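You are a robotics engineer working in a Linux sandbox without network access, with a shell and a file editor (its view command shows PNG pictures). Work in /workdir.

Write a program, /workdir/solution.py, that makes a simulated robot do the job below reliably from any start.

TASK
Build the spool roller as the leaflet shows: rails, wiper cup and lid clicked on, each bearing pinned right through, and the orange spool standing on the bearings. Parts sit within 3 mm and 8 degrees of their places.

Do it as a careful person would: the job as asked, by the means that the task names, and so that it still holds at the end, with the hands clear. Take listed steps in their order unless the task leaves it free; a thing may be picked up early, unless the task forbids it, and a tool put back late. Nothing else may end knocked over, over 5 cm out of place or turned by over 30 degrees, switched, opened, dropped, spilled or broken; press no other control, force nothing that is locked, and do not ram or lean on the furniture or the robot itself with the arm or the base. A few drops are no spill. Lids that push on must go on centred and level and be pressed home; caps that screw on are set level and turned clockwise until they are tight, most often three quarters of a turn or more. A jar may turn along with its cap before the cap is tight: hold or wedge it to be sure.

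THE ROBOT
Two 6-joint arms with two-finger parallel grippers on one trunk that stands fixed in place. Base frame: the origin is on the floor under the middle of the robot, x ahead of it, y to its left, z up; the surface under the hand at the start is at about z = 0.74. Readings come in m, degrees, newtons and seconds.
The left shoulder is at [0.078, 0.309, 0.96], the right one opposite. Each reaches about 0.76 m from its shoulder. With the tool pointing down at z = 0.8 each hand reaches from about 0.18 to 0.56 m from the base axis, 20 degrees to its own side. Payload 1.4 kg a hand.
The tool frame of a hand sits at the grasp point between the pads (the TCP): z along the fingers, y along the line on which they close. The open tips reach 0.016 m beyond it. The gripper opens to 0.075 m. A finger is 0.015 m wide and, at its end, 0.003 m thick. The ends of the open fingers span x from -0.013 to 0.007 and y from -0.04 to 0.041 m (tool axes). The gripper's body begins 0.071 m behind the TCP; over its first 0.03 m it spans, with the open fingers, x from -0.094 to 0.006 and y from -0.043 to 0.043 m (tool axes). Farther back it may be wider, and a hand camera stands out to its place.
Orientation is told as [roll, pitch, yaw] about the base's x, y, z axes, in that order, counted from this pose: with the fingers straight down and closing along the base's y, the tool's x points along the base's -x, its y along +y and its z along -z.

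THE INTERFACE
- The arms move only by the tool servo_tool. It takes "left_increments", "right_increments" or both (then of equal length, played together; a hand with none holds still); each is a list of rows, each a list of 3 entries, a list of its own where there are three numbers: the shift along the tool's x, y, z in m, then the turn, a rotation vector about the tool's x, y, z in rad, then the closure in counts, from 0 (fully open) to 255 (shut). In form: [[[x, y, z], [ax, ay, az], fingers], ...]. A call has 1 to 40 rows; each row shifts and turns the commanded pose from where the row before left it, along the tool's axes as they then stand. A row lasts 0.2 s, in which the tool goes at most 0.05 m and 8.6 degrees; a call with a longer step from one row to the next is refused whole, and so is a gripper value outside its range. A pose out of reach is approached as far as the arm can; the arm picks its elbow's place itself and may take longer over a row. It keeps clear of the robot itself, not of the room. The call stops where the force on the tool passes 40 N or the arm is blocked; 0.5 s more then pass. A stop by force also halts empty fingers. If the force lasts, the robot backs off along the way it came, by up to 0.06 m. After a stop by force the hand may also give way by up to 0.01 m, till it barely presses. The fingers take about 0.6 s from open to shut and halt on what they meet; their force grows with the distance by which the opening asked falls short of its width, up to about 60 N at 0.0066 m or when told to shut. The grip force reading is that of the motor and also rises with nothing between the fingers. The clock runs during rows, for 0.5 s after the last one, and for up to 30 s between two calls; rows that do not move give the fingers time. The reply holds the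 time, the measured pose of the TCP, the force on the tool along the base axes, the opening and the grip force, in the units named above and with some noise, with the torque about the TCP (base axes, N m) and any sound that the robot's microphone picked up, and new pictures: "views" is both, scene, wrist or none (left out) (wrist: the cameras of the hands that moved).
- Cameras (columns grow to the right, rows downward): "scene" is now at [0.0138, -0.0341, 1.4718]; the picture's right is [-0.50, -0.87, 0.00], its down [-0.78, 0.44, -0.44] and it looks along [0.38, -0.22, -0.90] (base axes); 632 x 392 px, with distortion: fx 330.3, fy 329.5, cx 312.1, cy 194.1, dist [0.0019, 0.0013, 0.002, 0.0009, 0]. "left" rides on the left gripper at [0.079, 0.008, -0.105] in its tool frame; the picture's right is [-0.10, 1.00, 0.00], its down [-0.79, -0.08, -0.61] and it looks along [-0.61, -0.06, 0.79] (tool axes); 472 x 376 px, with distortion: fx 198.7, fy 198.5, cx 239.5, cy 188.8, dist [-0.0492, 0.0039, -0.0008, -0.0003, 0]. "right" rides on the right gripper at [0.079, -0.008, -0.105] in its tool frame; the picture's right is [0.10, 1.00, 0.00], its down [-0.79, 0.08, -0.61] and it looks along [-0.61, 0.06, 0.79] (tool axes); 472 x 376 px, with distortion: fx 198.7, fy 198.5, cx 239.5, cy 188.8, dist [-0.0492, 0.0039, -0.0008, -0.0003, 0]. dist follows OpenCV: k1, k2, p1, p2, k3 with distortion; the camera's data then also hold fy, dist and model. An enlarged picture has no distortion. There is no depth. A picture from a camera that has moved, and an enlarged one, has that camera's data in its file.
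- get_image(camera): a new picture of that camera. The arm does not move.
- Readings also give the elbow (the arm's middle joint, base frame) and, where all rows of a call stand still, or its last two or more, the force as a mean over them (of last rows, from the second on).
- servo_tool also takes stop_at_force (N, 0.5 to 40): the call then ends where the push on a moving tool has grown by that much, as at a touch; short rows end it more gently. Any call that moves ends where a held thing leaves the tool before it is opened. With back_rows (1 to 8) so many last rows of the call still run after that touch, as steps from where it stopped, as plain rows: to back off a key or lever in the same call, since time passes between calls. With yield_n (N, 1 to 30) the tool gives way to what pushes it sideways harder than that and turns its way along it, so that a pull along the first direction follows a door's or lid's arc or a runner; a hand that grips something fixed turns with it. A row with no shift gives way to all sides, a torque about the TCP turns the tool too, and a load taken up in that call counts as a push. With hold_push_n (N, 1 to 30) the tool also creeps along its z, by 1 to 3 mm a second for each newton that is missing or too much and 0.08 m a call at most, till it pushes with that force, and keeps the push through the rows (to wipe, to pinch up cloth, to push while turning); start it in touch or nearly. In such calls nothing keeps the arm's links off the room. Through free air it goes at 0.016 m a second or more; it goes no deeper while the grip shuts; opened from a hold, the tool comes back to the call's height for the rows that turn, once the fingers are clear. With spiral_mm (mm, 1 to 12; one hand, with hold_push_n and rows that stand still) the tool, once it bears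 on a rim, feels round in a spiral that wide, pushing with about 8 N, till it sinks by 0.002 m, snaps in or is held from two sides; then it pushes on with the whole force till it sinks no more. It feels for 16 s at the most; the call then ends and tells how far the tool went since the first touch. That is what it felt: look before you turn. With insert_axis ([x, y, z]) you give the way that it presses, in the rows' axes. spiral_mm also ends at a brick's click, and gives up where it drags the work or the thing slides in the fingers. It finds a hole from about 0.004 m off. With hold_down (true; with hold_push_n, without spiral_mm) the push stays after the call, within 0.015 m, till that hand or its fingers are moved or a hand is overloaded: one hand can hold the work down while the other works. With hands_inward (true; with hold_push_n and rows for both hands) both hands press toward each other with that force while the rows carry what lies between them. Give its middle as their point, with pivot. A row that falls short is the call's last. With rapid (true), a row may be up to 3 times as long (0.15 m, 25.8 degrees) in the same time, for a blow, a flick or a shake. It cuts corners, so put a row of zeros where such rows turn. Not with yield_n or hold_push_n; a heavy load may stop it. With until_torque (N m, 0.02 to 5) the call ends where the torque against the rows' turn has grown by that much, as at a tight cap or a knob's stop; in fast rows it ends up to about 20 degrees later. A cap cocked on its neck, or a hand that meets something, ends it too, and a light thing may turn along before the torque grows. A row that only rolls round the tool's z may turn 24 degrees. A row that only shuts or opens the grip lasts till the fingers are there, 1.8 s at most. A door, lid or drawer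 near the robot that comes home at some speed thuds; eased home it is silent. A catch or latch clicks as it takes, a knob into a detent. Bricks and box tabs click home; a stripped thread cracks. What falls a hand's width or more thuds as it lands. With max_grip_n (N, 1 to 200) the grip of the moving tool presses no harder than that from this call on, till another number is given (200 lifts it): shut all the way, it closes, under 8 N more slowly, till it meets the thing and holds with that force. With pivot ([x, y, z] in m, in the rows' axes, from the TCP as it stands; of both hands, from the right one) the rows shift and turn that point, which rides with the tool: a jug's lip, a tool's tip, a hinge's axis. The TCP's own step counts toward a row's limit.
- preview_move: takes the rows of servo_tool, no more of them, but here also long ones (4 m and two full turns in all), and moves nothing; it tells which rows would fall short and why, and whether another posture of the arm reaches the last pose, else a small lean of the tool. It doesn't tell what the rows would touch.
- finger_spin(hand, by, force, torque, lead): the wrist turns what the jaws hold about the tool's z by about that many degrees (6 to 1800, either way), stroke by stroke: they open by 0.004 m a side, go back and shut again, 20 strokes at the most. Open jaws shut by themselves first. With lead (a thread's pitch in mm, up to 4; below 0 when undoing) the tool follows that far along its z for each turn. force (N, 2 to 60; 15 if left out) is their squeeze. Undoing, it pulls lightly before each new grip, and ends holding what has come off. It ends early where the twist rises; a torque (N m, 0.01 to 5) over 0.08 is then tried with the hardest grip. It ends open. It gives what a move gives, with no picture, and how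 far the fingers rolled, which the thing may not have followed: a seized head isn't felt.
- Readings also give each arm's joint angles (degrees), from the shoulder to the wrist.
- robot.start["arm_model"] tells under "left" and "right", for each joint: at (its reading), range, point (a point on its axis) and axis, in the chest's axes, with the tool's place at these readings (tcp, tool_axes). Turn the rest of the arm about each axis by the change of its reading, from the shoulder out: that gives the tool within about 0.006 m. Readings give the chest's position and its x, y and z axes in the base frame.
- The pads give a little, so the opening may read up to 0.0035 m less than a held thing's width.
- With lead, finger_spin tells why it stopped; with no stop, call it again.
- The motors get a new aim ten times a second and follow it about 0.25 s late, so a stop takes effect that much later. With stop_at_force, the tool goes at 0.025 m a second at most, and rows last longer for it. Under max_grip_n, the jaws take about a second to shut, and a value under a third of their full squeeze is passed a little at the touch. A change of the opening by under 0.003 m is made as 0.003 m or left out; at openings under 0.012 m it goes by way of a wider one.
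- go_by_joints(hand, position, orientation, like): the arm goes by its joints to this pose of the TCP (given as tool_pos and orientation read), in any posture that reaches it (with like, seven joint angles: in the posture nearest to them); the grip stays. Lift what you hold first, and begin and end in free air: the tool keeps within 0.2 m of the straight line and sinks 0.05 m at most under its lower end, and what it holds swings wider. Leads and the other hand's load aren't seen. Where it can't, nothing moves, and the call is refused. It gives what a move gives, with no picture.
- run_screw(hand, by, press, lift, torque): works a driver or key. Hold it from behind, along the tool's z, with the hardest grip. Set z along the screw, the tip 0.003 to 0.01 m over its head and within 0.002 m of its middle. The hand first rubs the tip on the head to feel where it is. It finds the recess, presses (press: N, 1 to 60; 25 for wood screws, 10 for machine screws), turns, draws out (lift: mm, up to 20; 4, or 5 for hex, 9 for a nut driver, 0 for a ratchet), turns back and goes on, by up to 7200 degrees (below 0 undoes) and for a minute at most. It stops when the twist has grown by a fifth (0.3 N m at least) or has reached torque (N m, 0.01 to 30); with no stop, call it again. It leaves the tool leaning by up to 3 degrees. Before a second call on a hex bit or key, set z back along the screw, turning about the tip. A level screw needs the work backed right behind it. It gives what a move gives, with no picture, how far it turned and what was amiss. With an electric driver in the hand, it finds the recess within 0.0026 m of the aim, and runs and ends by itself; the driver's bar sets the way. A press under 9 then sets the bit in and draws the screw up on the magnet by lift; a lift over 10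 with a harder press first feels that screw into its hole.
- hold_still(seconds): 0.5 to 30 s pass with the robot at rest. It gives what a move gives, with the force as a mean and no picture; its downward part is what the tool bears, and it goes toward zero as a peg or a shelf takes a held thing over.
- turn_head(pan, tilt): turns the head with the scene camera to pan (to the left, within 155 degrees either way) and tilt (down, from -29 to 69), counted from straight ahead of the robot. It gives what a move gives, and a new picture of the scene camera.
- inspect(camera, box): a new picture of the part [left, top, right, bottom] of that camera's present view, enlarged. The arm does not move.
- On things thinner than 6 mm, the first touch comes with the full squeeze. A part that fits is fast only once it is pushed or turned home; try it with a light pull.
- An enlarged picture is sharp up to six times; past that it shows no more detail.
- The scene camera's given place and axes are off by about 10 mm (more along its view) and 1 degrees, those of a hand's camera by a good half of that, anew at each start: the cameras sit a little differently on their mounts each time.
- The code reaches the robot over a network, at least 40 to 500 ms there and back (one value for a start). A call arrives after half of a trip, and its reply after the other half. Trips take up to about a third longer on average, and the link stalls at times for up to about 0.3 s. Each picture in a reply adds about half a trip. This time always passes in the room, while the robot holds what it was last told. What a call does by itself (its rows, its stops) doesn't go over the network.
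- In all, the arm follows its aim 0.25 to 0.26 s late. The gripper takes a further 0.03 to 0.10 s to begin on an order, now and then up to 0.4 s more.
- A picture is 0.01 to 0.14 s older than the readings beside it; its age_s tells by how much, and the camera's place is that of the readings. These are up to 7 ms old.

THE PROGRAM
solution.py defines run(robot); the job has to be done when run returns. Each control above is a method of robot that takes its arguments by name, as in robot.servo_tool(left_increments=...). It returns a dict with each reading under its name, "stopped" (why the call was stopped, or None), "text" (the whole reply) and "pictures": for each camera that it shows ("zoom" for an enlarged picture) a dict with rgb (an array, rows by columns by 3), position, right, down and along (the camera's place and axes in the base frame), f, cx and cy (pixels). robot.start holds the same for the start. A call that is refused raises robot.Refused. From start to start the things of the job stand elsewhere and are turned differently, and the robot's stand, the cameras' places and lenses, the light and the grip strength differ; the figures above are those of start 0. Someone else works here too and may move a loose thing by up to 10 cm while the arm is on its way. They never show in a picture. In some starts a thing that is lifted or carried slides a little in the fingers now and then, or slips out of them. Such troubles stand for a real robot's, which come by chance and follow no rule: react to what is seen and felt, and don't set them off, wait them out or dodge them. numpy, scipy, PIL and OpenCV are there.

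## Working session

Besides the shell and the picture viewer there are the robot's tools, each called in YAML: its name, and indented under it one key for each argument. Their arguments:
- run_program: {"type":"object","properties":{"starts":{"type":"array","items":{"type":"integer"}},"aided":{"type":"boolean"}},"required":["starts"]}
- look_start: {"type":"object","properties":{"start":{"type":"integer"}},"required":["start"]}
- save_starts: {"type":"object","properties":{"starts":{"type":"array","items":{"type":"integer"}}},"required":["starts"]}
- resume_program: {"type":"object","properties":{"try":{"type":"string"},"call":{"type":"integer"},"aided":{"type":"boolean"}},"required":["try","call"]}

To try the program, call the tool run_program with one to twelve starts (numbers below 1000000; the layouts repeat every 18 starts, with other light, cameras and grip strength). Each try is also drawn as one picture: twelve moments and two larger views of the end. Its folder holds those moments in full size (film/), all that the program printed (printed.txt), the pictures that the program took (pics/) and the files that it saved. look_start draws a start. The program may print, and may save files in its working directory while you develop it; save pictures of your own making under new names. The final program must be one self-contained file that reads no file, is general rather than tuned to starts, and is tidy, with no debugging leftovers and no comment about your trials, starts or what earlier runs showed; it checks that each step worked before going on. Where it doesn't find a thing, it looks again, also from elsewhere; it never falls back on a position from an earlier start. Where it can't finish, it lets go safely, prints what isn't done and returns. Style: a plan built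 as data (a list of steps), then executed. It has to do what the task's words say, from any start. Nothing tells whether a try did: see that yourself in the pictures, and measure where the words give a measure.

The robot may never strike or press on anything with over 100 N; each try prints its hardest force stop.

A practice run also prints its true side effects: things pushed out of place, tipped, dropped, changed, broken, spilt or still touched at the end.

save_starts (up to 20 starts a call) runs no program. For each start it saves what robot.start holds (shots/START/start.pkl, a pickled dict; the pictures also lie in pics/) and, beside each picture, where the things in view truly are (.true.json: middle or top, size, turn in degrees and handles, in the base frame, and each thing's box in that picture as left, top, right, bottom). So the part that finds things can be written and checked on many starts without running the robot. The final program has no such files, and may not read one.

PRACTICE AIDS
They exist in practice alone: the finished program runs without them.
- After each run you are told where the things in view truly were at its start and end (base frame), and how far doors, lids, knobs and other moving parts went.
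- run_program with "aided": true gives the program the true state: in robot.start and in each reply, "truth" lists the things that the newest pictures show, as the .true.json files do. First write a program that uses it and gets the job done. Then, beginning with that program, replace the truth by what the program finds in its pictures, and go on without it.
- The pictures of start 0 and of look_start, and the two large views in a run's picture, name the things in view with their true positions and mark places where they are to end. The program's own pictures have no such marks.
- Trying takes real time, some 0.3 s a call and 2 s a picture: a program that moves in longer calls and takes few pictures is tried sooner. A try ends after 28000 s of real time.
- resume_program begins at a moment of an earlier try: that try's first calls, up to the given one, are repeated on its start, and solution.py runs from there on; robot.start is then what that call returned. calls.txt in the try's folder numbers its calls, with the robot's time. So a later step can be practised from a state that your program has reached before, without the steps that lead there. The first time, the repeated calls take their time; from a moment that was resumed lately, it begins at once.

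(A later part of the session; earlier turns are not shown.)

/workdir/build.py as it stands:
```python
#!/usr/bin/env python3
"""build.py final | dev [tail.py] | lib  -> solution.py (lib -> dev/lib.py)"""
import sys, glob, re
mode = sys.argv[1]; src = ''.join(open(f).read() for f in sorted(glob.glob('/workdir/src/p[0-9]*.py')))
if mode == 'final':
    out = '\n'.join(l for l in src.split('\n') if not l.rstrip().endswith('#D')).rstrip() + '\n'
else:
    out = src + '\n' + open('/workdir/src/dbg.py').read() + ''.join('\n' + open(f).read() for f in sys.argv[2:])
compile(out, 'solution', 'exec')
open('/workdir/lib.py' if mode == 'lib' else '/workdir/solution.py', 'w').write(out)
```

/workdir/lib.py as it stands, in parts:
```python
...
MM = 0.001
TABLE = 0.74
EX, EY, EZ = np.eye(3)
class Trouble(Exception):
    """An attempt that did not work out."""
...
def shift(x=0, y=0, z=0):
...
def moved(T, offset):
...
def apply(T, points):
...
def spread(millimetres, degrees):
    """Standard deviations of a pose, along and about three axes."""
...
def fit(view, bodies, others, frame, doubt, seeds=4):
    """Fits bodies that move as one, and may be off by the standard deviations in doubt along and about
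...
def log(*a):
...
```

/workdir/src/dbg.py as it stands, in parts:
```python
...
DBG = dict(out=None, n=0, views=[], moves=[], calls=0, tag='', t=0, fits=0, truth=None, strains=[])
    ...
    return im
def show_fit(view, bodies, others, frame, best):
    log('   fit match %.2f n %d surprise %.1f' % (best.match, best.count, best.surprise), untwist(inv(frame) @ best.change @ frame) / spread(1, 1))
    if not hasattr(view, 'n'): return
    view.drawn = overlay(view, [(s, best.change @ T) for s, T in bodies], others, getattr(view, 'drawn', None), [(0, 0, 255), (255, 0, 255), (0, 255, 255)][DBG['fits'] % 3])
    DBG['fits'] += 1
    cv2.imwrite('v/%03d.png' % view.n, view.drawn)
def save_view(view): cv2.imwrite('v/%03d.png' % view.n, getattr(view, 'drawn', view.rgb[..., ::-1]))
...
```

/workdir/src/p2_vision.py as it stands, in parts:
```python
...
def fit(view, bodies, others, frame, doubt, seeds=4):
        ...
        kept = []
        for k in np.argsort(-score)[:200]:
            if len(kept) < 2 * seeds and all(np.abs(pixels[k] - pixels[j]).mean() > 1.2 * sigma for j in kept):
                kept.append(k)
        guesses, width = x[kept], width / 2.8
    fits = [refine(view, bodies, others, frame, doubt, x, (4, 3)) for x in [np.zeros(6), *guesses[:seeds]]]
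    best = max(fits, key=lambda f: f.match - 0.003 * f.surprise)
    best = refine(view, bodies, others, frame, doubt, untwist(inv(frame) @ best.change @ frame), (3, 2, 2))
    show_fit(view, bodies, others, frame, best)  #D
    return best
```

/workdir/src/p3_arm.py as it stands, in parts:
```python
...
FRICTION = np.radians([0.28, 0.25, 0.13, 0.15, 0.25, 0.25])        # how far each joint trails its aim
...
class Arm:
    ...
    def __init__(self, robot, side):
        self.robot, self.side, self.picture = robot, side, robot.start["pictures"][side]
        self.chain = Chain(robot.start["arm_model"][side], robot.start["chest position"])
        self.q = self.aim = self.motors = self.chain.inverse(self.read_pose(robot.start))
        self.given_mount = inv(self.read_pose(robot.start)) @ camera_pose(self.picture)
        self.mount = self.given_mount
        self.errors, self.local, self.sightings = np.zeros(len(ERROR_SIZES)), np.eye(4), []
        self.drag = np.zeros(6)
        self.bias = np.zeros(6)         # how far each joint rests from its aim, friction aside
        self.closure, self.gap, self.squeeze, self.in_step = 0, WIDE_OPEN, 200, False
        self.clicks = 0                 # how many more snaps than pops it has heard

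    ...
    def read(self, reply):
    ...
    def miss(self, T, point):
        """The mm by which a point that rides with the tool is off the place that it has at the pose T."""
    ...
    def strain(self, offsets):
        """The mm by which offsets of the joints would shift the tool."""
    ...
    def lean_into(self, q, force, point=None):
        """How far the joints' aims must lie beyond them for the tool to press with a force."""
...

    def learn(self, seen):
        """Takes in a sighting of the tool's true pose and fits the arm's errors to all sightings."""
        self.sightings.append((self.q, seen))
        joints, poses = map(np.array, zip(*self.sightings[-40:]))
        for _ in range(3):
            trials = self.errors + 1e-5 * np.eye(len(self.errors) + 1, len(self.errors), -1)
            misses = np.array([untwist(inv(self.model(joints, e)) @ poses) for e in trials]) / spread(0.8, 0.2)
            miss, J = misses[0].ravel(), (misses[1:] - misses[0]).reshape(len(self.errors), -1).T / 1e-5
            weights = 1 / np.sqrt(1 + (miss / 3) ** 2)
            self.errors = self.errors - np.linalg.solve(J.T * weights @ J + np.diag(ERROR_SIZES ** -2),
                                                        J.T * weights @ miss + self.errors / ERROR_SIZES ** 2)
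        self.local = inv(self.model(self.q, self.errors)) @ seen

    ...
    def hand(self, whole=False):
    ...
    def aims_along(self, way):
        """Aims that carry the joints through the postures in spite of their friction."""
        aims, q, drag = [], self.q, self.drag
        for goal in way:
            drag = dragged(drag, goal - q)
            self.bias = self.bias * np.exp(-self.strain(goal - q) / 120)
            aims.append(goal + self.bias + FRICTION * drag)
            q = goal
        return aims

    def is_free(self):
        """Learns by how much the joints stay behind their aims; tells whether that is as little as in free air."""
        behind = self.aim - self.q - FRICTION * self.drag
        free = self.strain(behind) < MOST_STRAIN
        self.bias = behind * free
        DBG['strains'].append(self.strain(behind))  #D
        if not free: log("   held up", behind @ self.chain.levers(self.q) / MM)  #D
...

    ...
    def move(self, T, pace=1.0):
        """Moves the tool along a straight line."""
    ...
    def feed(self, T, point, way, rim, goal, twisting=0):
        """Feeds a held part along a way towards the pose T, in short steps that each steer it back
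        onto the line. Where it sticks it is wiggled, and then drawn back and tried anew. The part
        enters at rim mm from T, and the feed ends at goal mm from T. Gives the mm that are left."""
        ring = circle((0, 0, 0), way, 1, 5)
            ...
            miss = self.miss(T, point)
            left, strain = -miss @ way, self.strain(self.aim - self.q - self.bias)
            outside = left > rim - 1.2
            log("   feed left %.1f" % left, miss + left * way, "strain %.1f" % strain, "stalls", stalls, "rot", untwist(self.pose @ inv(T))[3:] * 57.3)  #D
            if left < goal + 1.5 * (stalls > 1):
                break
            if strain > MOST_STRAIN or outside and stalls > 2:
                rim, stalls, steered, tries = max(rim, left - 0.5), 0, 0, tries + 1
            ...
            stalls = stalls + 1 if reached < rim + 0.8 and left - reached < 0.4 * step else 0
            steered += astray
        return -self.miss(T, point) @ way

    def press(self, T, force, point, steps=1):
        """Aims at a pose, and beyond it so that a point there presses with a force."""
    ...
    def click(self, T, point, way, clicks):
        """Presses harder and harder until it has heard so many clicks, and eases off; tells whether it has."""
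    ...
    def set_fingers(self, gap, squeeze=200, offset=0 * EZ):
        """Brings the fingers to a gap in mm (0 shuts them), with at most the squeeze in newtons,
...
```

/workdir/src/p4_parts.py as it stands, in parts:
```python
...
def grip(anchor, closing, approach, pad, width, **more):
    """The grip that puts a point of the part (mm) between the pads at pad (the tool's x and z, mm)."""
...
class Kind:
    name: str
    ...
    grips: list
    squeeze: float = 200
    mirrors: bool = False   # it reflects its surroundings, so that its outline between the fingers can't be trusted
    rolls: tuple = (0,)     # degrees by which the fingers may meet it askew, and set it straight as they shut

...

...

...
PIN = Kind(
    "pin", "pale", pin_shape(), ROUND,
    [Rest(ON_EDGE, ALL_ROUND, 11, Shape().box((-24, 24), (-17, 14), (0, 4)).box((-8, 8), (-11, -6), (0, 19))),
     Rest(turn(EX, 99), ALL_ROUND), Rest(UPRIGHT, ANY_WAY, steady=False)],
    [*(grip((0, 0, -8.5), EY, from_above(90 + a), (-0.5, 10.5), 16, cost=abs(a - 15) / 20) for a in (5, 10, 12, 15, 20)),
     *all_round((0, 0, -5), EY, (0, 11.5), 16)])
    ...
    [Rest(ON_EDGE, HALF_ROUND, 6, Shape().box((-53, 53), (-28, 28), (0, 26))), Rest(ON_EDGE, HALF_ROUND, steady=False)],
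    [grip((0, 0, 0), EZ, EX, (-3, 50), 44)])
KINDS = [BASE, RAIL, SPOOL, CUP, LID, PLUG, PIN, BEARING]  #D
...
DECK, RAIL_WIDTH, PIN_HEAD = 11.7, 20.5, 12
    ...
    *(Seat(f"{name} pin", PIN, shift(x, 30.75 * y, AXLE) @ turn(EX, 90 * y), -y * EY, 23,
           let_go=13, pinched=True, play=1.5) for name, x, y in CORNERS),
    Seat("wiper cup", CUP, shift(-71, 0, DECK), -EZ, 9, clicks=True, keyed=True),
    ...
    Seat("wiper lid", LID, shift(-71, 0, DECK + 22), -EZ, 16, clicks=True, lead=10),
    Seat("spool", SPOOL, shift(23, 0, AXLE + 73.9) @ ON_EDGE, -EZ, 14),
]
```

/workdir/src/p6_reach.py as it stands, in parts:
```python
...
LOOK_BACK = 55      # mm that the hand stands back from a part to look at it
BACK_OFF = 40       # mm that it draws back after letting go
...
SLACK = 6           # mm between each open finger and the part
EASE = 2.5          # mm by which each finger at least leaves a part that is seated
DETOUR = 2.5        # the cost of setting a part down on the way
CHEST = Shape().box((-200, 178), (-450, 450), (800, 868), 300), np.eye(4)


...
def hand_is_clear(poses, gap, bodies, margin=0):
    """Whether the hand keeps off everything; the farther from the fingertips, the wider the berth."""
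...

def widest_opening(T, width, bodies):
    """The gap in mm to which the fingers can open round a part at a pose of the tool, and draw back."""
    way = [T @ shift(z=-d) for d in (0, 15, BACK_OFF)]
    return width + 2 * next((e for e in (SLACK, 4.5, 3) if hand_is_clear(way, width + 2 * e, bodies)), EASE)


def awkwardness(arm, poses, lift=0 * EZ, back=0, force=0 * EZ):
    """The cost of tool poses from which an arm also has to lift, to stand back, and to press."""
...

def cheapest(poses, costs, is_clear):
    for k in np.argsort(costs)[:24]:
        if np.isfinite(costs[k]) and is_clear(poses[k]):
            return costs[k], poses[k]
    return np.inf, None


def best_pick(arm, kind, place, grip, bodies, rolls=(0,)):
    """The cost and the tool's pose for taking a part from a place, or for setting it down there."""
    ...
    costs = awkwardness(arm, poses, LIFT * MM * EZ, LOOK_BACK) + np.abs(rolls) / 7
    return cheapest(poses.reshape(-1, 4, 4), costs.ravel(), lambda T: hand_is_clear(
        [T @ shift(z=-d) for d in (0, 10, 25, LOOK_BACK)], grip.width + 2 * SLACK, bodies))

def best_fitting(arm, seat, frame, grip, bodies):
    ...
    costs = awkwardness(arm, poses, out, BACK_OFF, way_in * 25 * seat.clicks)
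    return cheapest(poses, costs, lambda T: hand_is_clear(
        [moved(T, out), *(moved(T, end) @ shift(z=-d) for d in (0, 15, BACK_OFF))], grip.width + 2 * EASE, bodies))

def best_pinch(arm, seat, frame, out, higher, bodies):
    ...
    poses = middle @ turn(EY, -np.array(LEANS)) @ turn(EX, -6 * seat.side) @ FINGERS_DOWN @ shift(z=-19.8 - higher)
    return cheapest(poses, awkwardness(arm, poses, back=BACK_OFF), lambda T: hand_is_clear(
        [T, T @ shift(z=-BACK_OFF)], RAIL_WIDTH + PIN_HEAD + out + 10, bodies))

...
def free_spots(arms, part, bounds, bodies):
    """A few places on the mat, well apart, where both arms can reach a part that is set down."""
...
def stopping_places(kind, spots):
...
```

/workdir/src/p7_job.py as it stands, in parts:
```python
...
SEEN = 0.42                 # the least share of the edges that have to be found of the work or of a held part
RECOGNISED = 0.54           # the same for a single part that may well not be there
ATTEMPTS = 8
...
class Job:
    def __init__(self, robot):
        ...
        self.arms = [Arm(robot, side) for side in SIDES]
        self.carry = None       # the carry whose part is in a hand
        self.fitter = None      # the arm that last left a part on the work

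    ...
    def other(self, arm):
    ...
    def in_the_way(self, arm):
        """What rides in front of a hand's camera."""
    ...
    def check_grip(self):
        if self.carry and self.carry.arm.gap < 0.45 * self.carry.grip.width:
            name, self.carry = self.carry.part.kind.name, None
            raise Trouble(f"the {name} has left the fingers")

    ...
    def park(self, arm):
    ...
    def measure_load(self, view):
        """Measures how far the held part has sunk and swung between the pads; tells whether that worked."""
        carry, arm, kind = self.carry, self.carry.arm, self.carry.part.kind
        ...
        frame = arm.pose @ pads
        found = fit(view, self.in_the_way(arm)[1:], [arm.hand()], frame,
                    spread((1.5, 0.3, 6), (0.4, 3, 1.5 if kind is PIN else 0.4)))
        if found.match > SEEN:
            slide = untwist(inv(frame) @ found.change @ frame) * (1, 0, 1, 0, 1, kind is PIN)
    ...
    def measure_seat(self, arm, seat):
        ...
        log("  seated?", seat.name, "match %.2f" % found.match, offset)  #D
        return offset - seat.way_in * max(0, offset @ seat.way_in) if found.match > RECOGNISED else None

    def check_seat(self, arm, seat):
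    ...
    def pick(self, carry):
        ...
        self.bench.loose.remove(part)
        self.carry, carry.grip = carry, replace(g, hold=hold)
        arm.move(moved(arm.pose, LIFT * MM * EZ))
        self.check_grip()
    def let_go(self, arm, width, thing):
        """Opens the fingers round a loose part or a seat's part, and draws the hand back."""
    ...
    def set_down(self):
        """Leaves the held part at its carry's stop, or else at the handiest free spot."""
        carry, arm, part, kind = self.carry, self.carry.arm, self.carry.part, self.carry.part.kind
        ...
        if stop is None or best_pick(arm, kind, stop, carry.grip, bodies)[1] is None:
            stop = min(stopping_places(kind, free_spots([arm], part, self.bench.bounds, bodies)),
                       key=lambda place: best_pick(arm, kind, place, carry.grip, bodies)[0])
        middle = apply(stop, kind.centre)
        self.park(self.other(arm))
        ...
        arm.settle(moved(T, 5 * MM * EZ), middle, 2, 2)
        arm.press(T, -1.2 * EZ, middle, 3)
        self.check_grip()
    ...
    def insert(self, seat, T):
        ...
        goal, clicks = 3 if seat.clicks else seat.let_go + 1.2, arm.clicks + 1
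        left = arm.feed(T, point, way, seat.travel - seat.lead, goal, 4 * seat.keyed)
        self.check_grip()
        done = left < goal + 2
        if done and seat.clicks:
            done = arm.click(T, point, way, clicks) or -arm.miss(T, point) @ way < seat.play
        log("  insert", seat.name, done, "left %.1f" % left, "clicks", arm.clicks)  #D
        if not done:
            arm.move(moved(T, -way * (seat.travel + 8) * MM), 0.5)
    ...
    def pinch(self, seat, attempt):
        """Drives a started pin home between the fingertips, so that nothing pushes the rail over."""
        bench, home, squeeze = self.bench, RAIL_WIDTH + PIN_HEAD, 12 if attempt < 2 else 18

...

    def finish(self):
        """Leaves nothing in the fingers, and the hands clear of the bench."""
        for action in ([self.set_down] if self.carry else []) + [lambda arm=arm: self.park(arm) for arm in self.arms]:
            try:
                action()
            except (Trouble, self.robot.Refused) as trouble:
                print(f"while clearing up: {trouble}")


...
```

```bash
cd /workdir && cp -r src src_031 && python3 - <<'E'
import re
def sub(path, old, new):
    s=open(path).read(); assert s.count(old)==1,(path,old,s.count(old)); open(path,'w').write(s.replace(old,new))
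J='src/p7_job.py'; A='src/p3_arm.py'; P='src/p4_parts.py'; R='src/p6_reach.py'
# 1 load
sub(J,'''        found = fit(view, self.in_the_way(arm)[1:], [arm.hand()], frame,
                    spread((1.5, 0.3, 6), (0.4, 3, 1.5 if kind is PIN else 0.4)))
''','''        firm, slid = (fit(view, self.in_the_way(arm)[1:], [arm.hand()], frame,
                          spread((slip, 0.3, slip), (0.4, 3, 1.5 if kind is PIN else 0.4))) for slip in (1.5, 6))
        found = slid if slid.match > firm.match + 0.08 else firm
''')
sub(J,'has sunk and swung','has slid and swung')
# 2 seat
sub(J,'RECOGNISED = 0.54','RECOGNISED = 0.58')
sub(J,'''        return offset - seat.way_in * max(0, offset @ seat.way_in) if found.match > RECOGNISED else None
''','''        deeper = max(0, offset @ seat.way_in)
        return offset - seat.way_in * deeper if found.match > RECOGNISED and deeper < max(2, seat.play) else None
''')
# 3 tight
sub(R,'''def cheapest(poses, costs, is_clear):
    for k in np.argsort(costs)[:24]:
        if np.isfinite(costs[k]) and is_clear(poses[k]):
            return costs[k], poses[k]
    return np.inf, None
''','''def cheapest(poses, costs, way, gap, bodies):
    """The cheapest of the tool's poses whose way is clear; a tight one only if there is no other."""
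    for (margin, extra), k in product(((0, 0), (-2.5, SQUEEZING_BY)), np.argsort(costs)[:24]):
        if np.isfinite(costs[k]) and hand_is_clear(way(poses[k]), gap, bodies, margin):
            return costs[k] + extra, poses[k]
    return np.inf, None
''')
sub(R,'''DETOUR = 2.5        # the cost of setting a part down on the way
''','''DETOUR = 2.5        # the cost of setting a part down on the way
SQUEEZING_BY = 10   # the cost of a way that leaves the hand no berth
''')
sub(R,'''    return cheapest(poses.reshape(-1, 4, 4), costs.ravel(), lambda T: hand_is_clear(
        [T @ shift(z=-d) for d in (0, 10, 25, LOOK_BACK)], grip.width + 2 * SLACK, bodies))''',
'''    return cheapest(poses.reshape(-1, 4, 4), costs.ravel(), lambda T: drawing_back(T, LOOK_BACK),
                    grip.width + 2 * SLACK, bodies)''')
sub(R,'''    return cheapest(poses, costs, lambda T: hand_is_clear(
        [moved(T, out), *(moved(T, end) @ shift(z=-d) for d in (0, 15, BACK_OFF))], grip.width + 2 * EASE, bodies))''',
'''    return cheapest(poses, costs, lambda T: [moved(T, out), *drawing_back(moved(T, end))],
                    grip.width + 2 * EASE, bodies)''')
sub(R,'''    return cheapest(poses, awkwardness(arm, poses, back=BACK_OFF), lambda T: hand_is_clear(
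        [T, T @ shift(z=-BACK_OFF)], RAIL_WIDTH + PIN_HEAD + out + 10, bodies))''',
'''    return cheapest(poses, awkwardness(arm, poses, back=BACK_OFF), drawing_back,
                    RAIL_WIDTH + PIN_HEAD + out + 10, bodies)''')
sub(R,'''def widest_opening(T, width, bodies):
    """The gap in mm to which the fingers can open round a part at a pose of the tool, and draw back."""
    way = [T @ shift(z=-d) for d in (0, 15, BACK_OFF)]
    return width + 2 * next((e for e in (SLACK, 4.5, 3) if hand_is_clear(way, width + 2 * e, bodies)), EASE)
''','''def drawing_back(T, length=BACK_OFF):
    return [T @ shift(z=-share * length) for share in (0, 0.2, 0.5, 1)]


def widest_opening(T, width, bodies):
    """The gap in mm to which the fingers can open round a part at a pose of the tool, and draw back."""
    gaps = [width + 2 * e for e in (SLACK, 4.5, 3)]
    return next((gap for gap in gaps if hand_is_clear(drawing_back(T), gap, bodies)), width + 2 * EASE)
''')
# 4 set down
sub(J,'''        """Leaves the held part at its carry's stop, or else at the handiest free spot."""''','''        """Leaves the held part at its carry's stop, or else at the handiest free spot or where it came from."""''')
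sub(J,'''            stop = min(stopping_places(kind, free_spots([arm], part, self.bench.bounds, bodies)),
                       key=lambda place: best_pick(arm, kind, place, carry.grip, bodies)[0])
''','''            stop = min([part.pose, *stopping_places(kind, free_spots([arm], part, self.bench.bounds, bodies))],
                       key=lambda place: best_pick(arm, kind, place, carry.grip, bodies)[0] + 5 * (place is part.pose))
''')
# 5 weight
sub(A,'''        self.closure, self.gap,''','''        self.burden = 0                 # the weight in newtons of what the hand holds
        self.closure, self.gap,''')
sub(A,'''    def learn(self, seen):''','''    def lag(self, q, drag):
        """How far the joints stay behind their aims for their friction and the hand's burden."""
        return FRICTION * drag + self.lean_into(q, self.burden * EZ)

    def learn(self, seen):''')
sub(A,'aims.append(goal + self.bias + FRICTION * drag)','aims.append(goal + self.bias + self.lag(goal, drag))')
sub(A,'in spite of their friction."""','in spite of their lag."""')
sub(A,'behind = self.aim - self.q - FRICTION * self.drag','behind = self.aim - self.q - self.lag(self.q, self.drag)')
sub(A,'self.strain(self.aim - self.q - self.bias)','self.strain(self.aim - self.q - self.bias - self.lag(self.q, 0))')
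sub(P,'''    squeeze: float = 200
''','''    squeeze: float = 200
    weight: float = 0       # newtons, if that is enough to matter
''')
sub(P,'''(-3, 50), 44)])''','''(-3, 50), 44)], weight=2.5)''')
sub(P,'AXLE + 73.9','AXLE + 73.4')
sub(J,'''        self.carry, carry.grip = carry, replace(g, hold=hold)
''','''        self.carry, carry.grip, arm.burden = carry, replace(g, hold=hold), kind.weight
''')
sub(J,'''            name, self.carry = self.carry.part.kind.name, None
            raise Trouble(f"the {name} has left the fingers")''','''            lost, self.carry = self.carry, None
            lost.arm.burden = 0
            raise Trouble(f"the {lost.part.kind.name} has left the fingers")''')
sub(J,'''        self.carry = None
        arm.set_fingers(widest''','''        self.carry, arm.burden = None, 0
        arm.set_fingers(widest''')
sub(J,'''arm.press(T, -1.2 * EZ, middle, 3)''','''arm.press(T, -(1.2 + kind.weight) * EZ, middle, 3)''')
# 6 pins
sub(A,'''        enters at rim mm from T, and the feed ends at goal mm from T. Gives the mm that are left."""''','''        enters at rim mm from T. Tells whether it has come to about goal mm from T."""''')
sub(A,'''            if left < goal + 1.5 * (stalls > 1):
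                break
''','''            if left < goal + (1.2 + 0.5 * tries) * (stalls > 1):
                return True
''')
sub(A,'''            steered += astray
        return -self.miss(T, point) @ way
''','''            steered += astray
        return -self.miss(T, point) @ way < goal + 2.5
''')
sub(J,'''        left = arm.feed(T, point, way, seat.travel - seat.lead, goal, 4 * seat.keyed)
        self.check_grip()
        done = left < goal + 2
        if done and seat.clicks:
            done = arm.click(T, point, way, clicks) or -arm.miss(T, point) @ way < seat.play
        log("  insert", seat.name, done, "left %.1f" % left, "clicks", arm.clicks)  #D
''','''        done = arm.feed(T, point, way, seat.travel - seat.lead, goal, 4 * seat.keyed)
        self.check_grip()
        if done and seat.clicks:
            done = arm.click(T, point, way, clicks) or -arm.miss(T, point) @ way < seat.play
        elif done:
            arm.press(arm.pose, 0.6 * way - arm.burden * EZ, point, 2)
        log("  insert", seat.name, done, "left %.1f" % (-arm.miss(T, point) @ way), "clicks", arm.clicks)  #D
''')
sub(P,'let_go=13, pinched','let_go=11.5, pinched')
sub(J,'''RAIL_WIDTH + PIN_HEAD, 12 if attempt < 2 else 18''','''RAIL_WIDTH + PIN_HEAD, min(6 + 6 * attempt, 18)''')
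sub(J,'''    def finish(self):
        """Leaves nothing in the fingers, and the hands clear of the bench."""
        for action in ([self.set_down] if self.carry else []) + [lambda arm=arm: self.park(arm) for arm in self.arms]:
            try:
                action()
            except (Trouble, self.robot.Refused) as trouble:
                print(f"while clearing up: {trouble}")
''','''    def lower_and_let_go(self):
        """Lowers the held part straight down until it rests on something, and leaves it there."""
        carry, arm = self.carry, self.carry.arm
        height = apply(arm.pose @ carry.grip.hold, carry.part.kind.shape.skin)[:, 2].min() - TABLE
        for T in moved(arm.pose, -np.outer(np.arange(0, height + 4 * MM, 4 * MM), EZ)):
            if not arm.move(T):
                break
        self.let_go(arm, carry.grip.width, None)

    def finish(self):
        """Leaves nothing in the fingers, and the hands clear of the bench."""
        for way_out in (self.set_down, self.set_down, self.lower_and_let_go):
            with suppress(Trouble, self.robot.Refused):
                if self.carry:
                    way_out()
        for arm in self.arms:
            with suppress(Trouble, self.robot.Refused):
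                self.park(arm)
''')
E
python3 build.py lib && cat dev/t_plan.py && (time python3 dev/t_plan.py 0 1 2 3 4 5 6 7 8 9 10 11 2>&1 | tail -80)
```

```text
import sys; sys.path.insert(0,'/workdir/dev')
from data import *
class R: pass
def world(L,leaf_dx=.14):
    r=R(); r.start=pickle.load(open('/workdir/shots/%d/start.pkl'%L,'rb')); arms=[Arm(r,h) for h in SIDES]
    parts=[]; fixed=[]
    for t in truth(L):
        c=np.array(t['centre']); n=t['name']; on=pose(p=(c[0],c[1],TABLE))
        def put(kind,k,yaw):
            rest=kind.rests[k]; G=on@turn(EZ,yaw); parts.append(Part(kind,G@kind.resting(rest)))
            if rest.holder: fixed.append((rest.holder,G))
        if 'roller base' in n: base=on
        if 'rail' in n: put(RAIL,int(t['tilt']>45),t['yaw']+90 if t['tilt']<45 else -18)
        if 'bearing' in n: put(BEARING,0,0)
        if 'pin' in n: put(PIN,0,0)
        if 'wiper cup' in n: put(CUP,0,0)
        if 'wiper lid' in n: put(LID,0,0)
        if 'plug' in n: put(PLUG,0,0)
        if 'spool' in n: put(SPOOL,0,5)
    if L<12:
        found,leaf=pickle.load(open('/workdir/dev/found_%d.pkl'%L,'rb')); K={k.name:k for k in KINDS}
        parts=[Part(K[n],T) for n,T,h in found if n!='base']; fixed=[(K[n].rests[0].holder,H) for n,T,h in found for H in h]
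    fixed+=[(leaflet_shape(),base@shift(leaf_dx*1000,60,0)),(BASE.shape,base)]
    return arms,parts,fixed,base,np.array(BASES[L])+[(-.19,-.305),(.16,.305)]
if __name__=='__main__':
  for L in map(int,sys.argv[1:]):
    arms,parts,fixed,base,bounds=world(L); out=[]; t0=time.time()
    if len(parts)!=14: print(L,'parts',len(parts))
    for seat in PLAN:
        desc=''
        for it in range(4):
            cands=[p for p in parts if p.kind is seat.kind]; t=time.time()
            if not cands: break
            others=lambda p:[q.body for q in parts if q is not p]+fixed
            cs=[c for p in cands if (c:=plan_carry(arms,p,seat,base,[],others(p)))]
            if not cs or min(c.cost for c in cs)>7: cs=[c for p in cands if (c:=plan_carry(arms,p,seat,base,free_spots(arms,p,bounds,others(p)),others(p)))]
            if not cs: desc+='FAIL'; parts.remove(cands[0]); break
            c=min(cs,key=lambda c:c.cost); T1=best_pick(c.arm,seat.kind,c.part.pose,c.grip,others(c.part),seat.kind.rolls)[1]
            T2=best_fitting(c.arm,seat,base,c.grip,others(c.part))[1] if c.stop is None else best_pick(c.arm,seat.kind,c.stop,c.grip,others(c.part))[1]
            desc+='%s%.0f(%.0f,%.0f)'%(c.arm.side[0].upper(),c.cost,angle(T1[:3,2],-EZ),angle(T2[:3,2],-EZ))+''.join('e%.0f'%e for T in (T1,T2) if (e:=np.degrees(c.arm.joints_for(T)[2]-c.arm.chain.bend))<33)+('[%.0fs]'%(time.time()-t) if time.time()-t>8 else '')
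            if c.stop is None: parts.remove(c.part); break
            c.part.pose=c.stop; desc+='>'
        fixed.append((seat.kind.shape,base@seat.pose)); out.append(seat.kind.name[:2]+':'+desc)
    print(L,'%.0fs'%(time.time()-t0),' '.join(out),flush=True)
0 7s ra:R0(10,10) ra:R1(9,5) be:R1(5,20) be:R1(15,5) be:R2(30,15) be:R2(40,5) pi:L2(15,33) pi:L1(15,21) pi:L4(16,6)>R1(6,16) pi:L4(18,6)>R1(6,15) cu:R0(0,0) pl:R0(0,0) li:R0(0,0) sp:R1(10,15)
1 8s ra:R1(15,15) ra:R3(26,25) be:R2(15,25) be:L1(5,20) be:L3(15,45) be:L2(25,25) pi:L2(15,25) pi:L1(12,16) pi:L4(12,3)>R1(6,18) pi:L4(13,3)>R1(6,15) cu:R0(5,5) pl:R0(0,0) li:R0(0,0) sp:R1(10,20)
2 7s ra:R2(25,25) ra:R2(21,20) be:R3(25,35) be:L2(10,30) be:R4(45,30) be:L4(35,35) pi:L3(15,33) pi:L2(15,21) pi:L5(13,3)>R1(3,23) pi:L5(21,6)>R1(6,16) cu:R0(5,5) pl:L3(35,35)e33 li:R0(5,5) sp:R1(15,25)
3 6s ra:R2(25,25) ra:R1(20,20) be:R3(20,35) be:L2(10,30) be:L5(20,55) be:L4(35,35) pi:L3(15,33) pi:L2(15,21) pi:L5(16,6)>R1(3,23) pi:L5(21,6)>R1(6,16) cu:R0(5,5) pl:R0(5,5) li:R0(10,10) sp:R1(15,25)
4 7s ra:R4(40,40) ra:R4(36,35) be:L2(0,30) be:L1(5,15) be:L2(15,35) be:L2(30,20) pi:L2(12,23) pi:L1(10,11) pi:L6(13,3)>R3(6,28)e28 pi:L5(16,3)>R1(8,18) cu:L0(5,5) pl:L0(10,10) li:L0(10,10) sp:R3(15,40)
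5 55s ra:R0(5,5) ra:R7(20,15)[13s]>R0(0,0) be:L0(0,10) be:L0(0,0) be:L1(0,15) be:L0(5,5) pi:L1(10,11) pi:L1(10,10) pi:L4(12,3)>R1(8,16) pi:L4(12,3)>R1(8,15) cu:L4(15,15)[18s]>L0(0,0) pl:L0(0,0) li:R4(15,15)[13s]>R0(0,0) sp:R1(5,10)
6 7s ra:R0(10,10) ra:R0(5,5) be:R1(5,20) be:R1(15,5) be:R2(30,15) be:R3(40,5) pi:L2(15,33) pi:L1(15,21) pi:L4(16,6)>R1(6,16) pi:L4(18,6)>R1(6,15) cu:R0(0,0) pl:R2(30,30) li:R0(0,0) sp:R1(10,15)
7 7s ra:L2(20,20) ra:R3(35,35) be:L2(0,30) be:L1(5,15) be:L2(15,35) be:L2(30,20) pi:L2(12,23) pi:L1(10,11) pi:L6(16,8)>R3(3,28)e28 pi:L5(18,8)>R1(6,18) cu:L0(5,5) pl:L0(10,10) li:L0(10,10) sp:R3(15,40)
8 10s ra:R1(10,10) ra:L2(25,25) be:L1(0,20) be:L0(0,5) be:L1(5,25) be:L1(10,10) pi:L1(10,14) pi:L1(10,10) pi:L4(12,3)>R1(3,13) pi:L4(12,3)>R1(3,12) cu:R0(0,0) pl:L0(5,5) li:R0(0,0) sp:R1(5,20)
9 7s ra:L1(15,15) ra:R2(17,15) be:L0(0,15) be:L0(0,5) be:L1(0,20) be:L0(10,5) pi:L1(10,11) pi:L1(10,10) pi:L4(15,6)>R1(6,18) pi:L4(15,6)>R1(6,16) cu:L0(0,0) pl:L0(5,5) li:R0(5,5) sp:R1(5,25)
10 8s ra:R4(28,25) ra:R19(45,45)>R9(0,0)>R5(45,45) be:R3(25,35) be:L2(10,30) be:R4(45,30) be:L4(35,35) pi:L3(15,33) pi:L2(15,21) pi:L5(16,6)>R1(3,23) pi:L5(21,6)>R1(6,16) cu:R1(10,10) pl:R0(5,5) li:R0(5,5) sp:R1(15,25)
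11 23s ra:R0(0,0) ra:L2(15,15) be:R1(0,10) be:L0(0,5) be:R1(20,5) be:L1(5,10) pi:L1(12,13) pi:L1(10,10) pi:L4(12,3)>R1(8,15) pi:L4(12,3)>R1(8,15) cu:R0(0,0) pl:L0(5,5) li:R4(15,15)[13s]>R0(0,0) sp:R0(5,10)
real	2m32.744s
user	2m31.643s
sys	0m0.284s
```

```bash
cd /workdir && python3 - <<'E'
def sub(path, old, new):
    s=open(path).read(); assert s.count(old)==1,(path,old,s.count(old)); open(path,'w').write(s.replace(old,new))
sub('src/p2_vision.py','show_fit(view, bodies, others, frame, best)  #D','show_fit(view, bodies, others, frame, best, doubt)  #D')
sub('src/dbg.py','def show_fit(view, bodies, others, frame, best):','''SHAPES = {}
def shape_id(s):
    if id(s) not in SHAPES:
        SHAPES[id(s)] = (len(SHAPES), s); pickle.dump(s.__dict__, open('v/shape%d.pkl' % SHAPES[id(s)][0], 'wb'))
    return SHAPES[id(s)][0]
def show_fit(view, bodies, others, frame, best, doubt):''')
sub('src/dbg.py','''    DBG['fits'] += 1
''','''    pickle.dump(dict(T=view.T, bodies=[(shape_id(s), T) for s, T in bodies], others=[(shape_id(s), T) for s, T in others], frame=frame, doubt=doubt, change=best.change, match=best.match), open('v/%03d_fit%d.pkl' % (view.n, DBG['fits']), 'wb'))
    DBG['fits'] += 1
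''')
E
python3 build.py final && python3 dev/lint.py; python3 build.py dev; df -h /workdir | tail -1; du -sh runs; nproc
```

```text
unused local origin in lathe
unused local gap in on_both_fingers
unused local corners in on_both_fingers
unused local side in on_both_fingers
unused local joints in learn
unused local poses in learn
unused local anchor in all_round
unused local closing in all_round
unused local pad in all_round
unused local width in all_round
unused local view in find_leaflet
unused local nearest in colour_masks
unused local lit_above in stamp
unused local breadth in find_parts
unused local T in drawing_back
unused local length in drawing_back
unused local kind in stopping_places
unused local turned in plan_carry
unused local patience in search
unused local view in calibrate
unused globals []
unknown attrs {'append': 464}
unused attrs []
long lines [1005, 1709]
/dev/vda        252G  3.3G   78G   4% /
1.8G	runs
2
```

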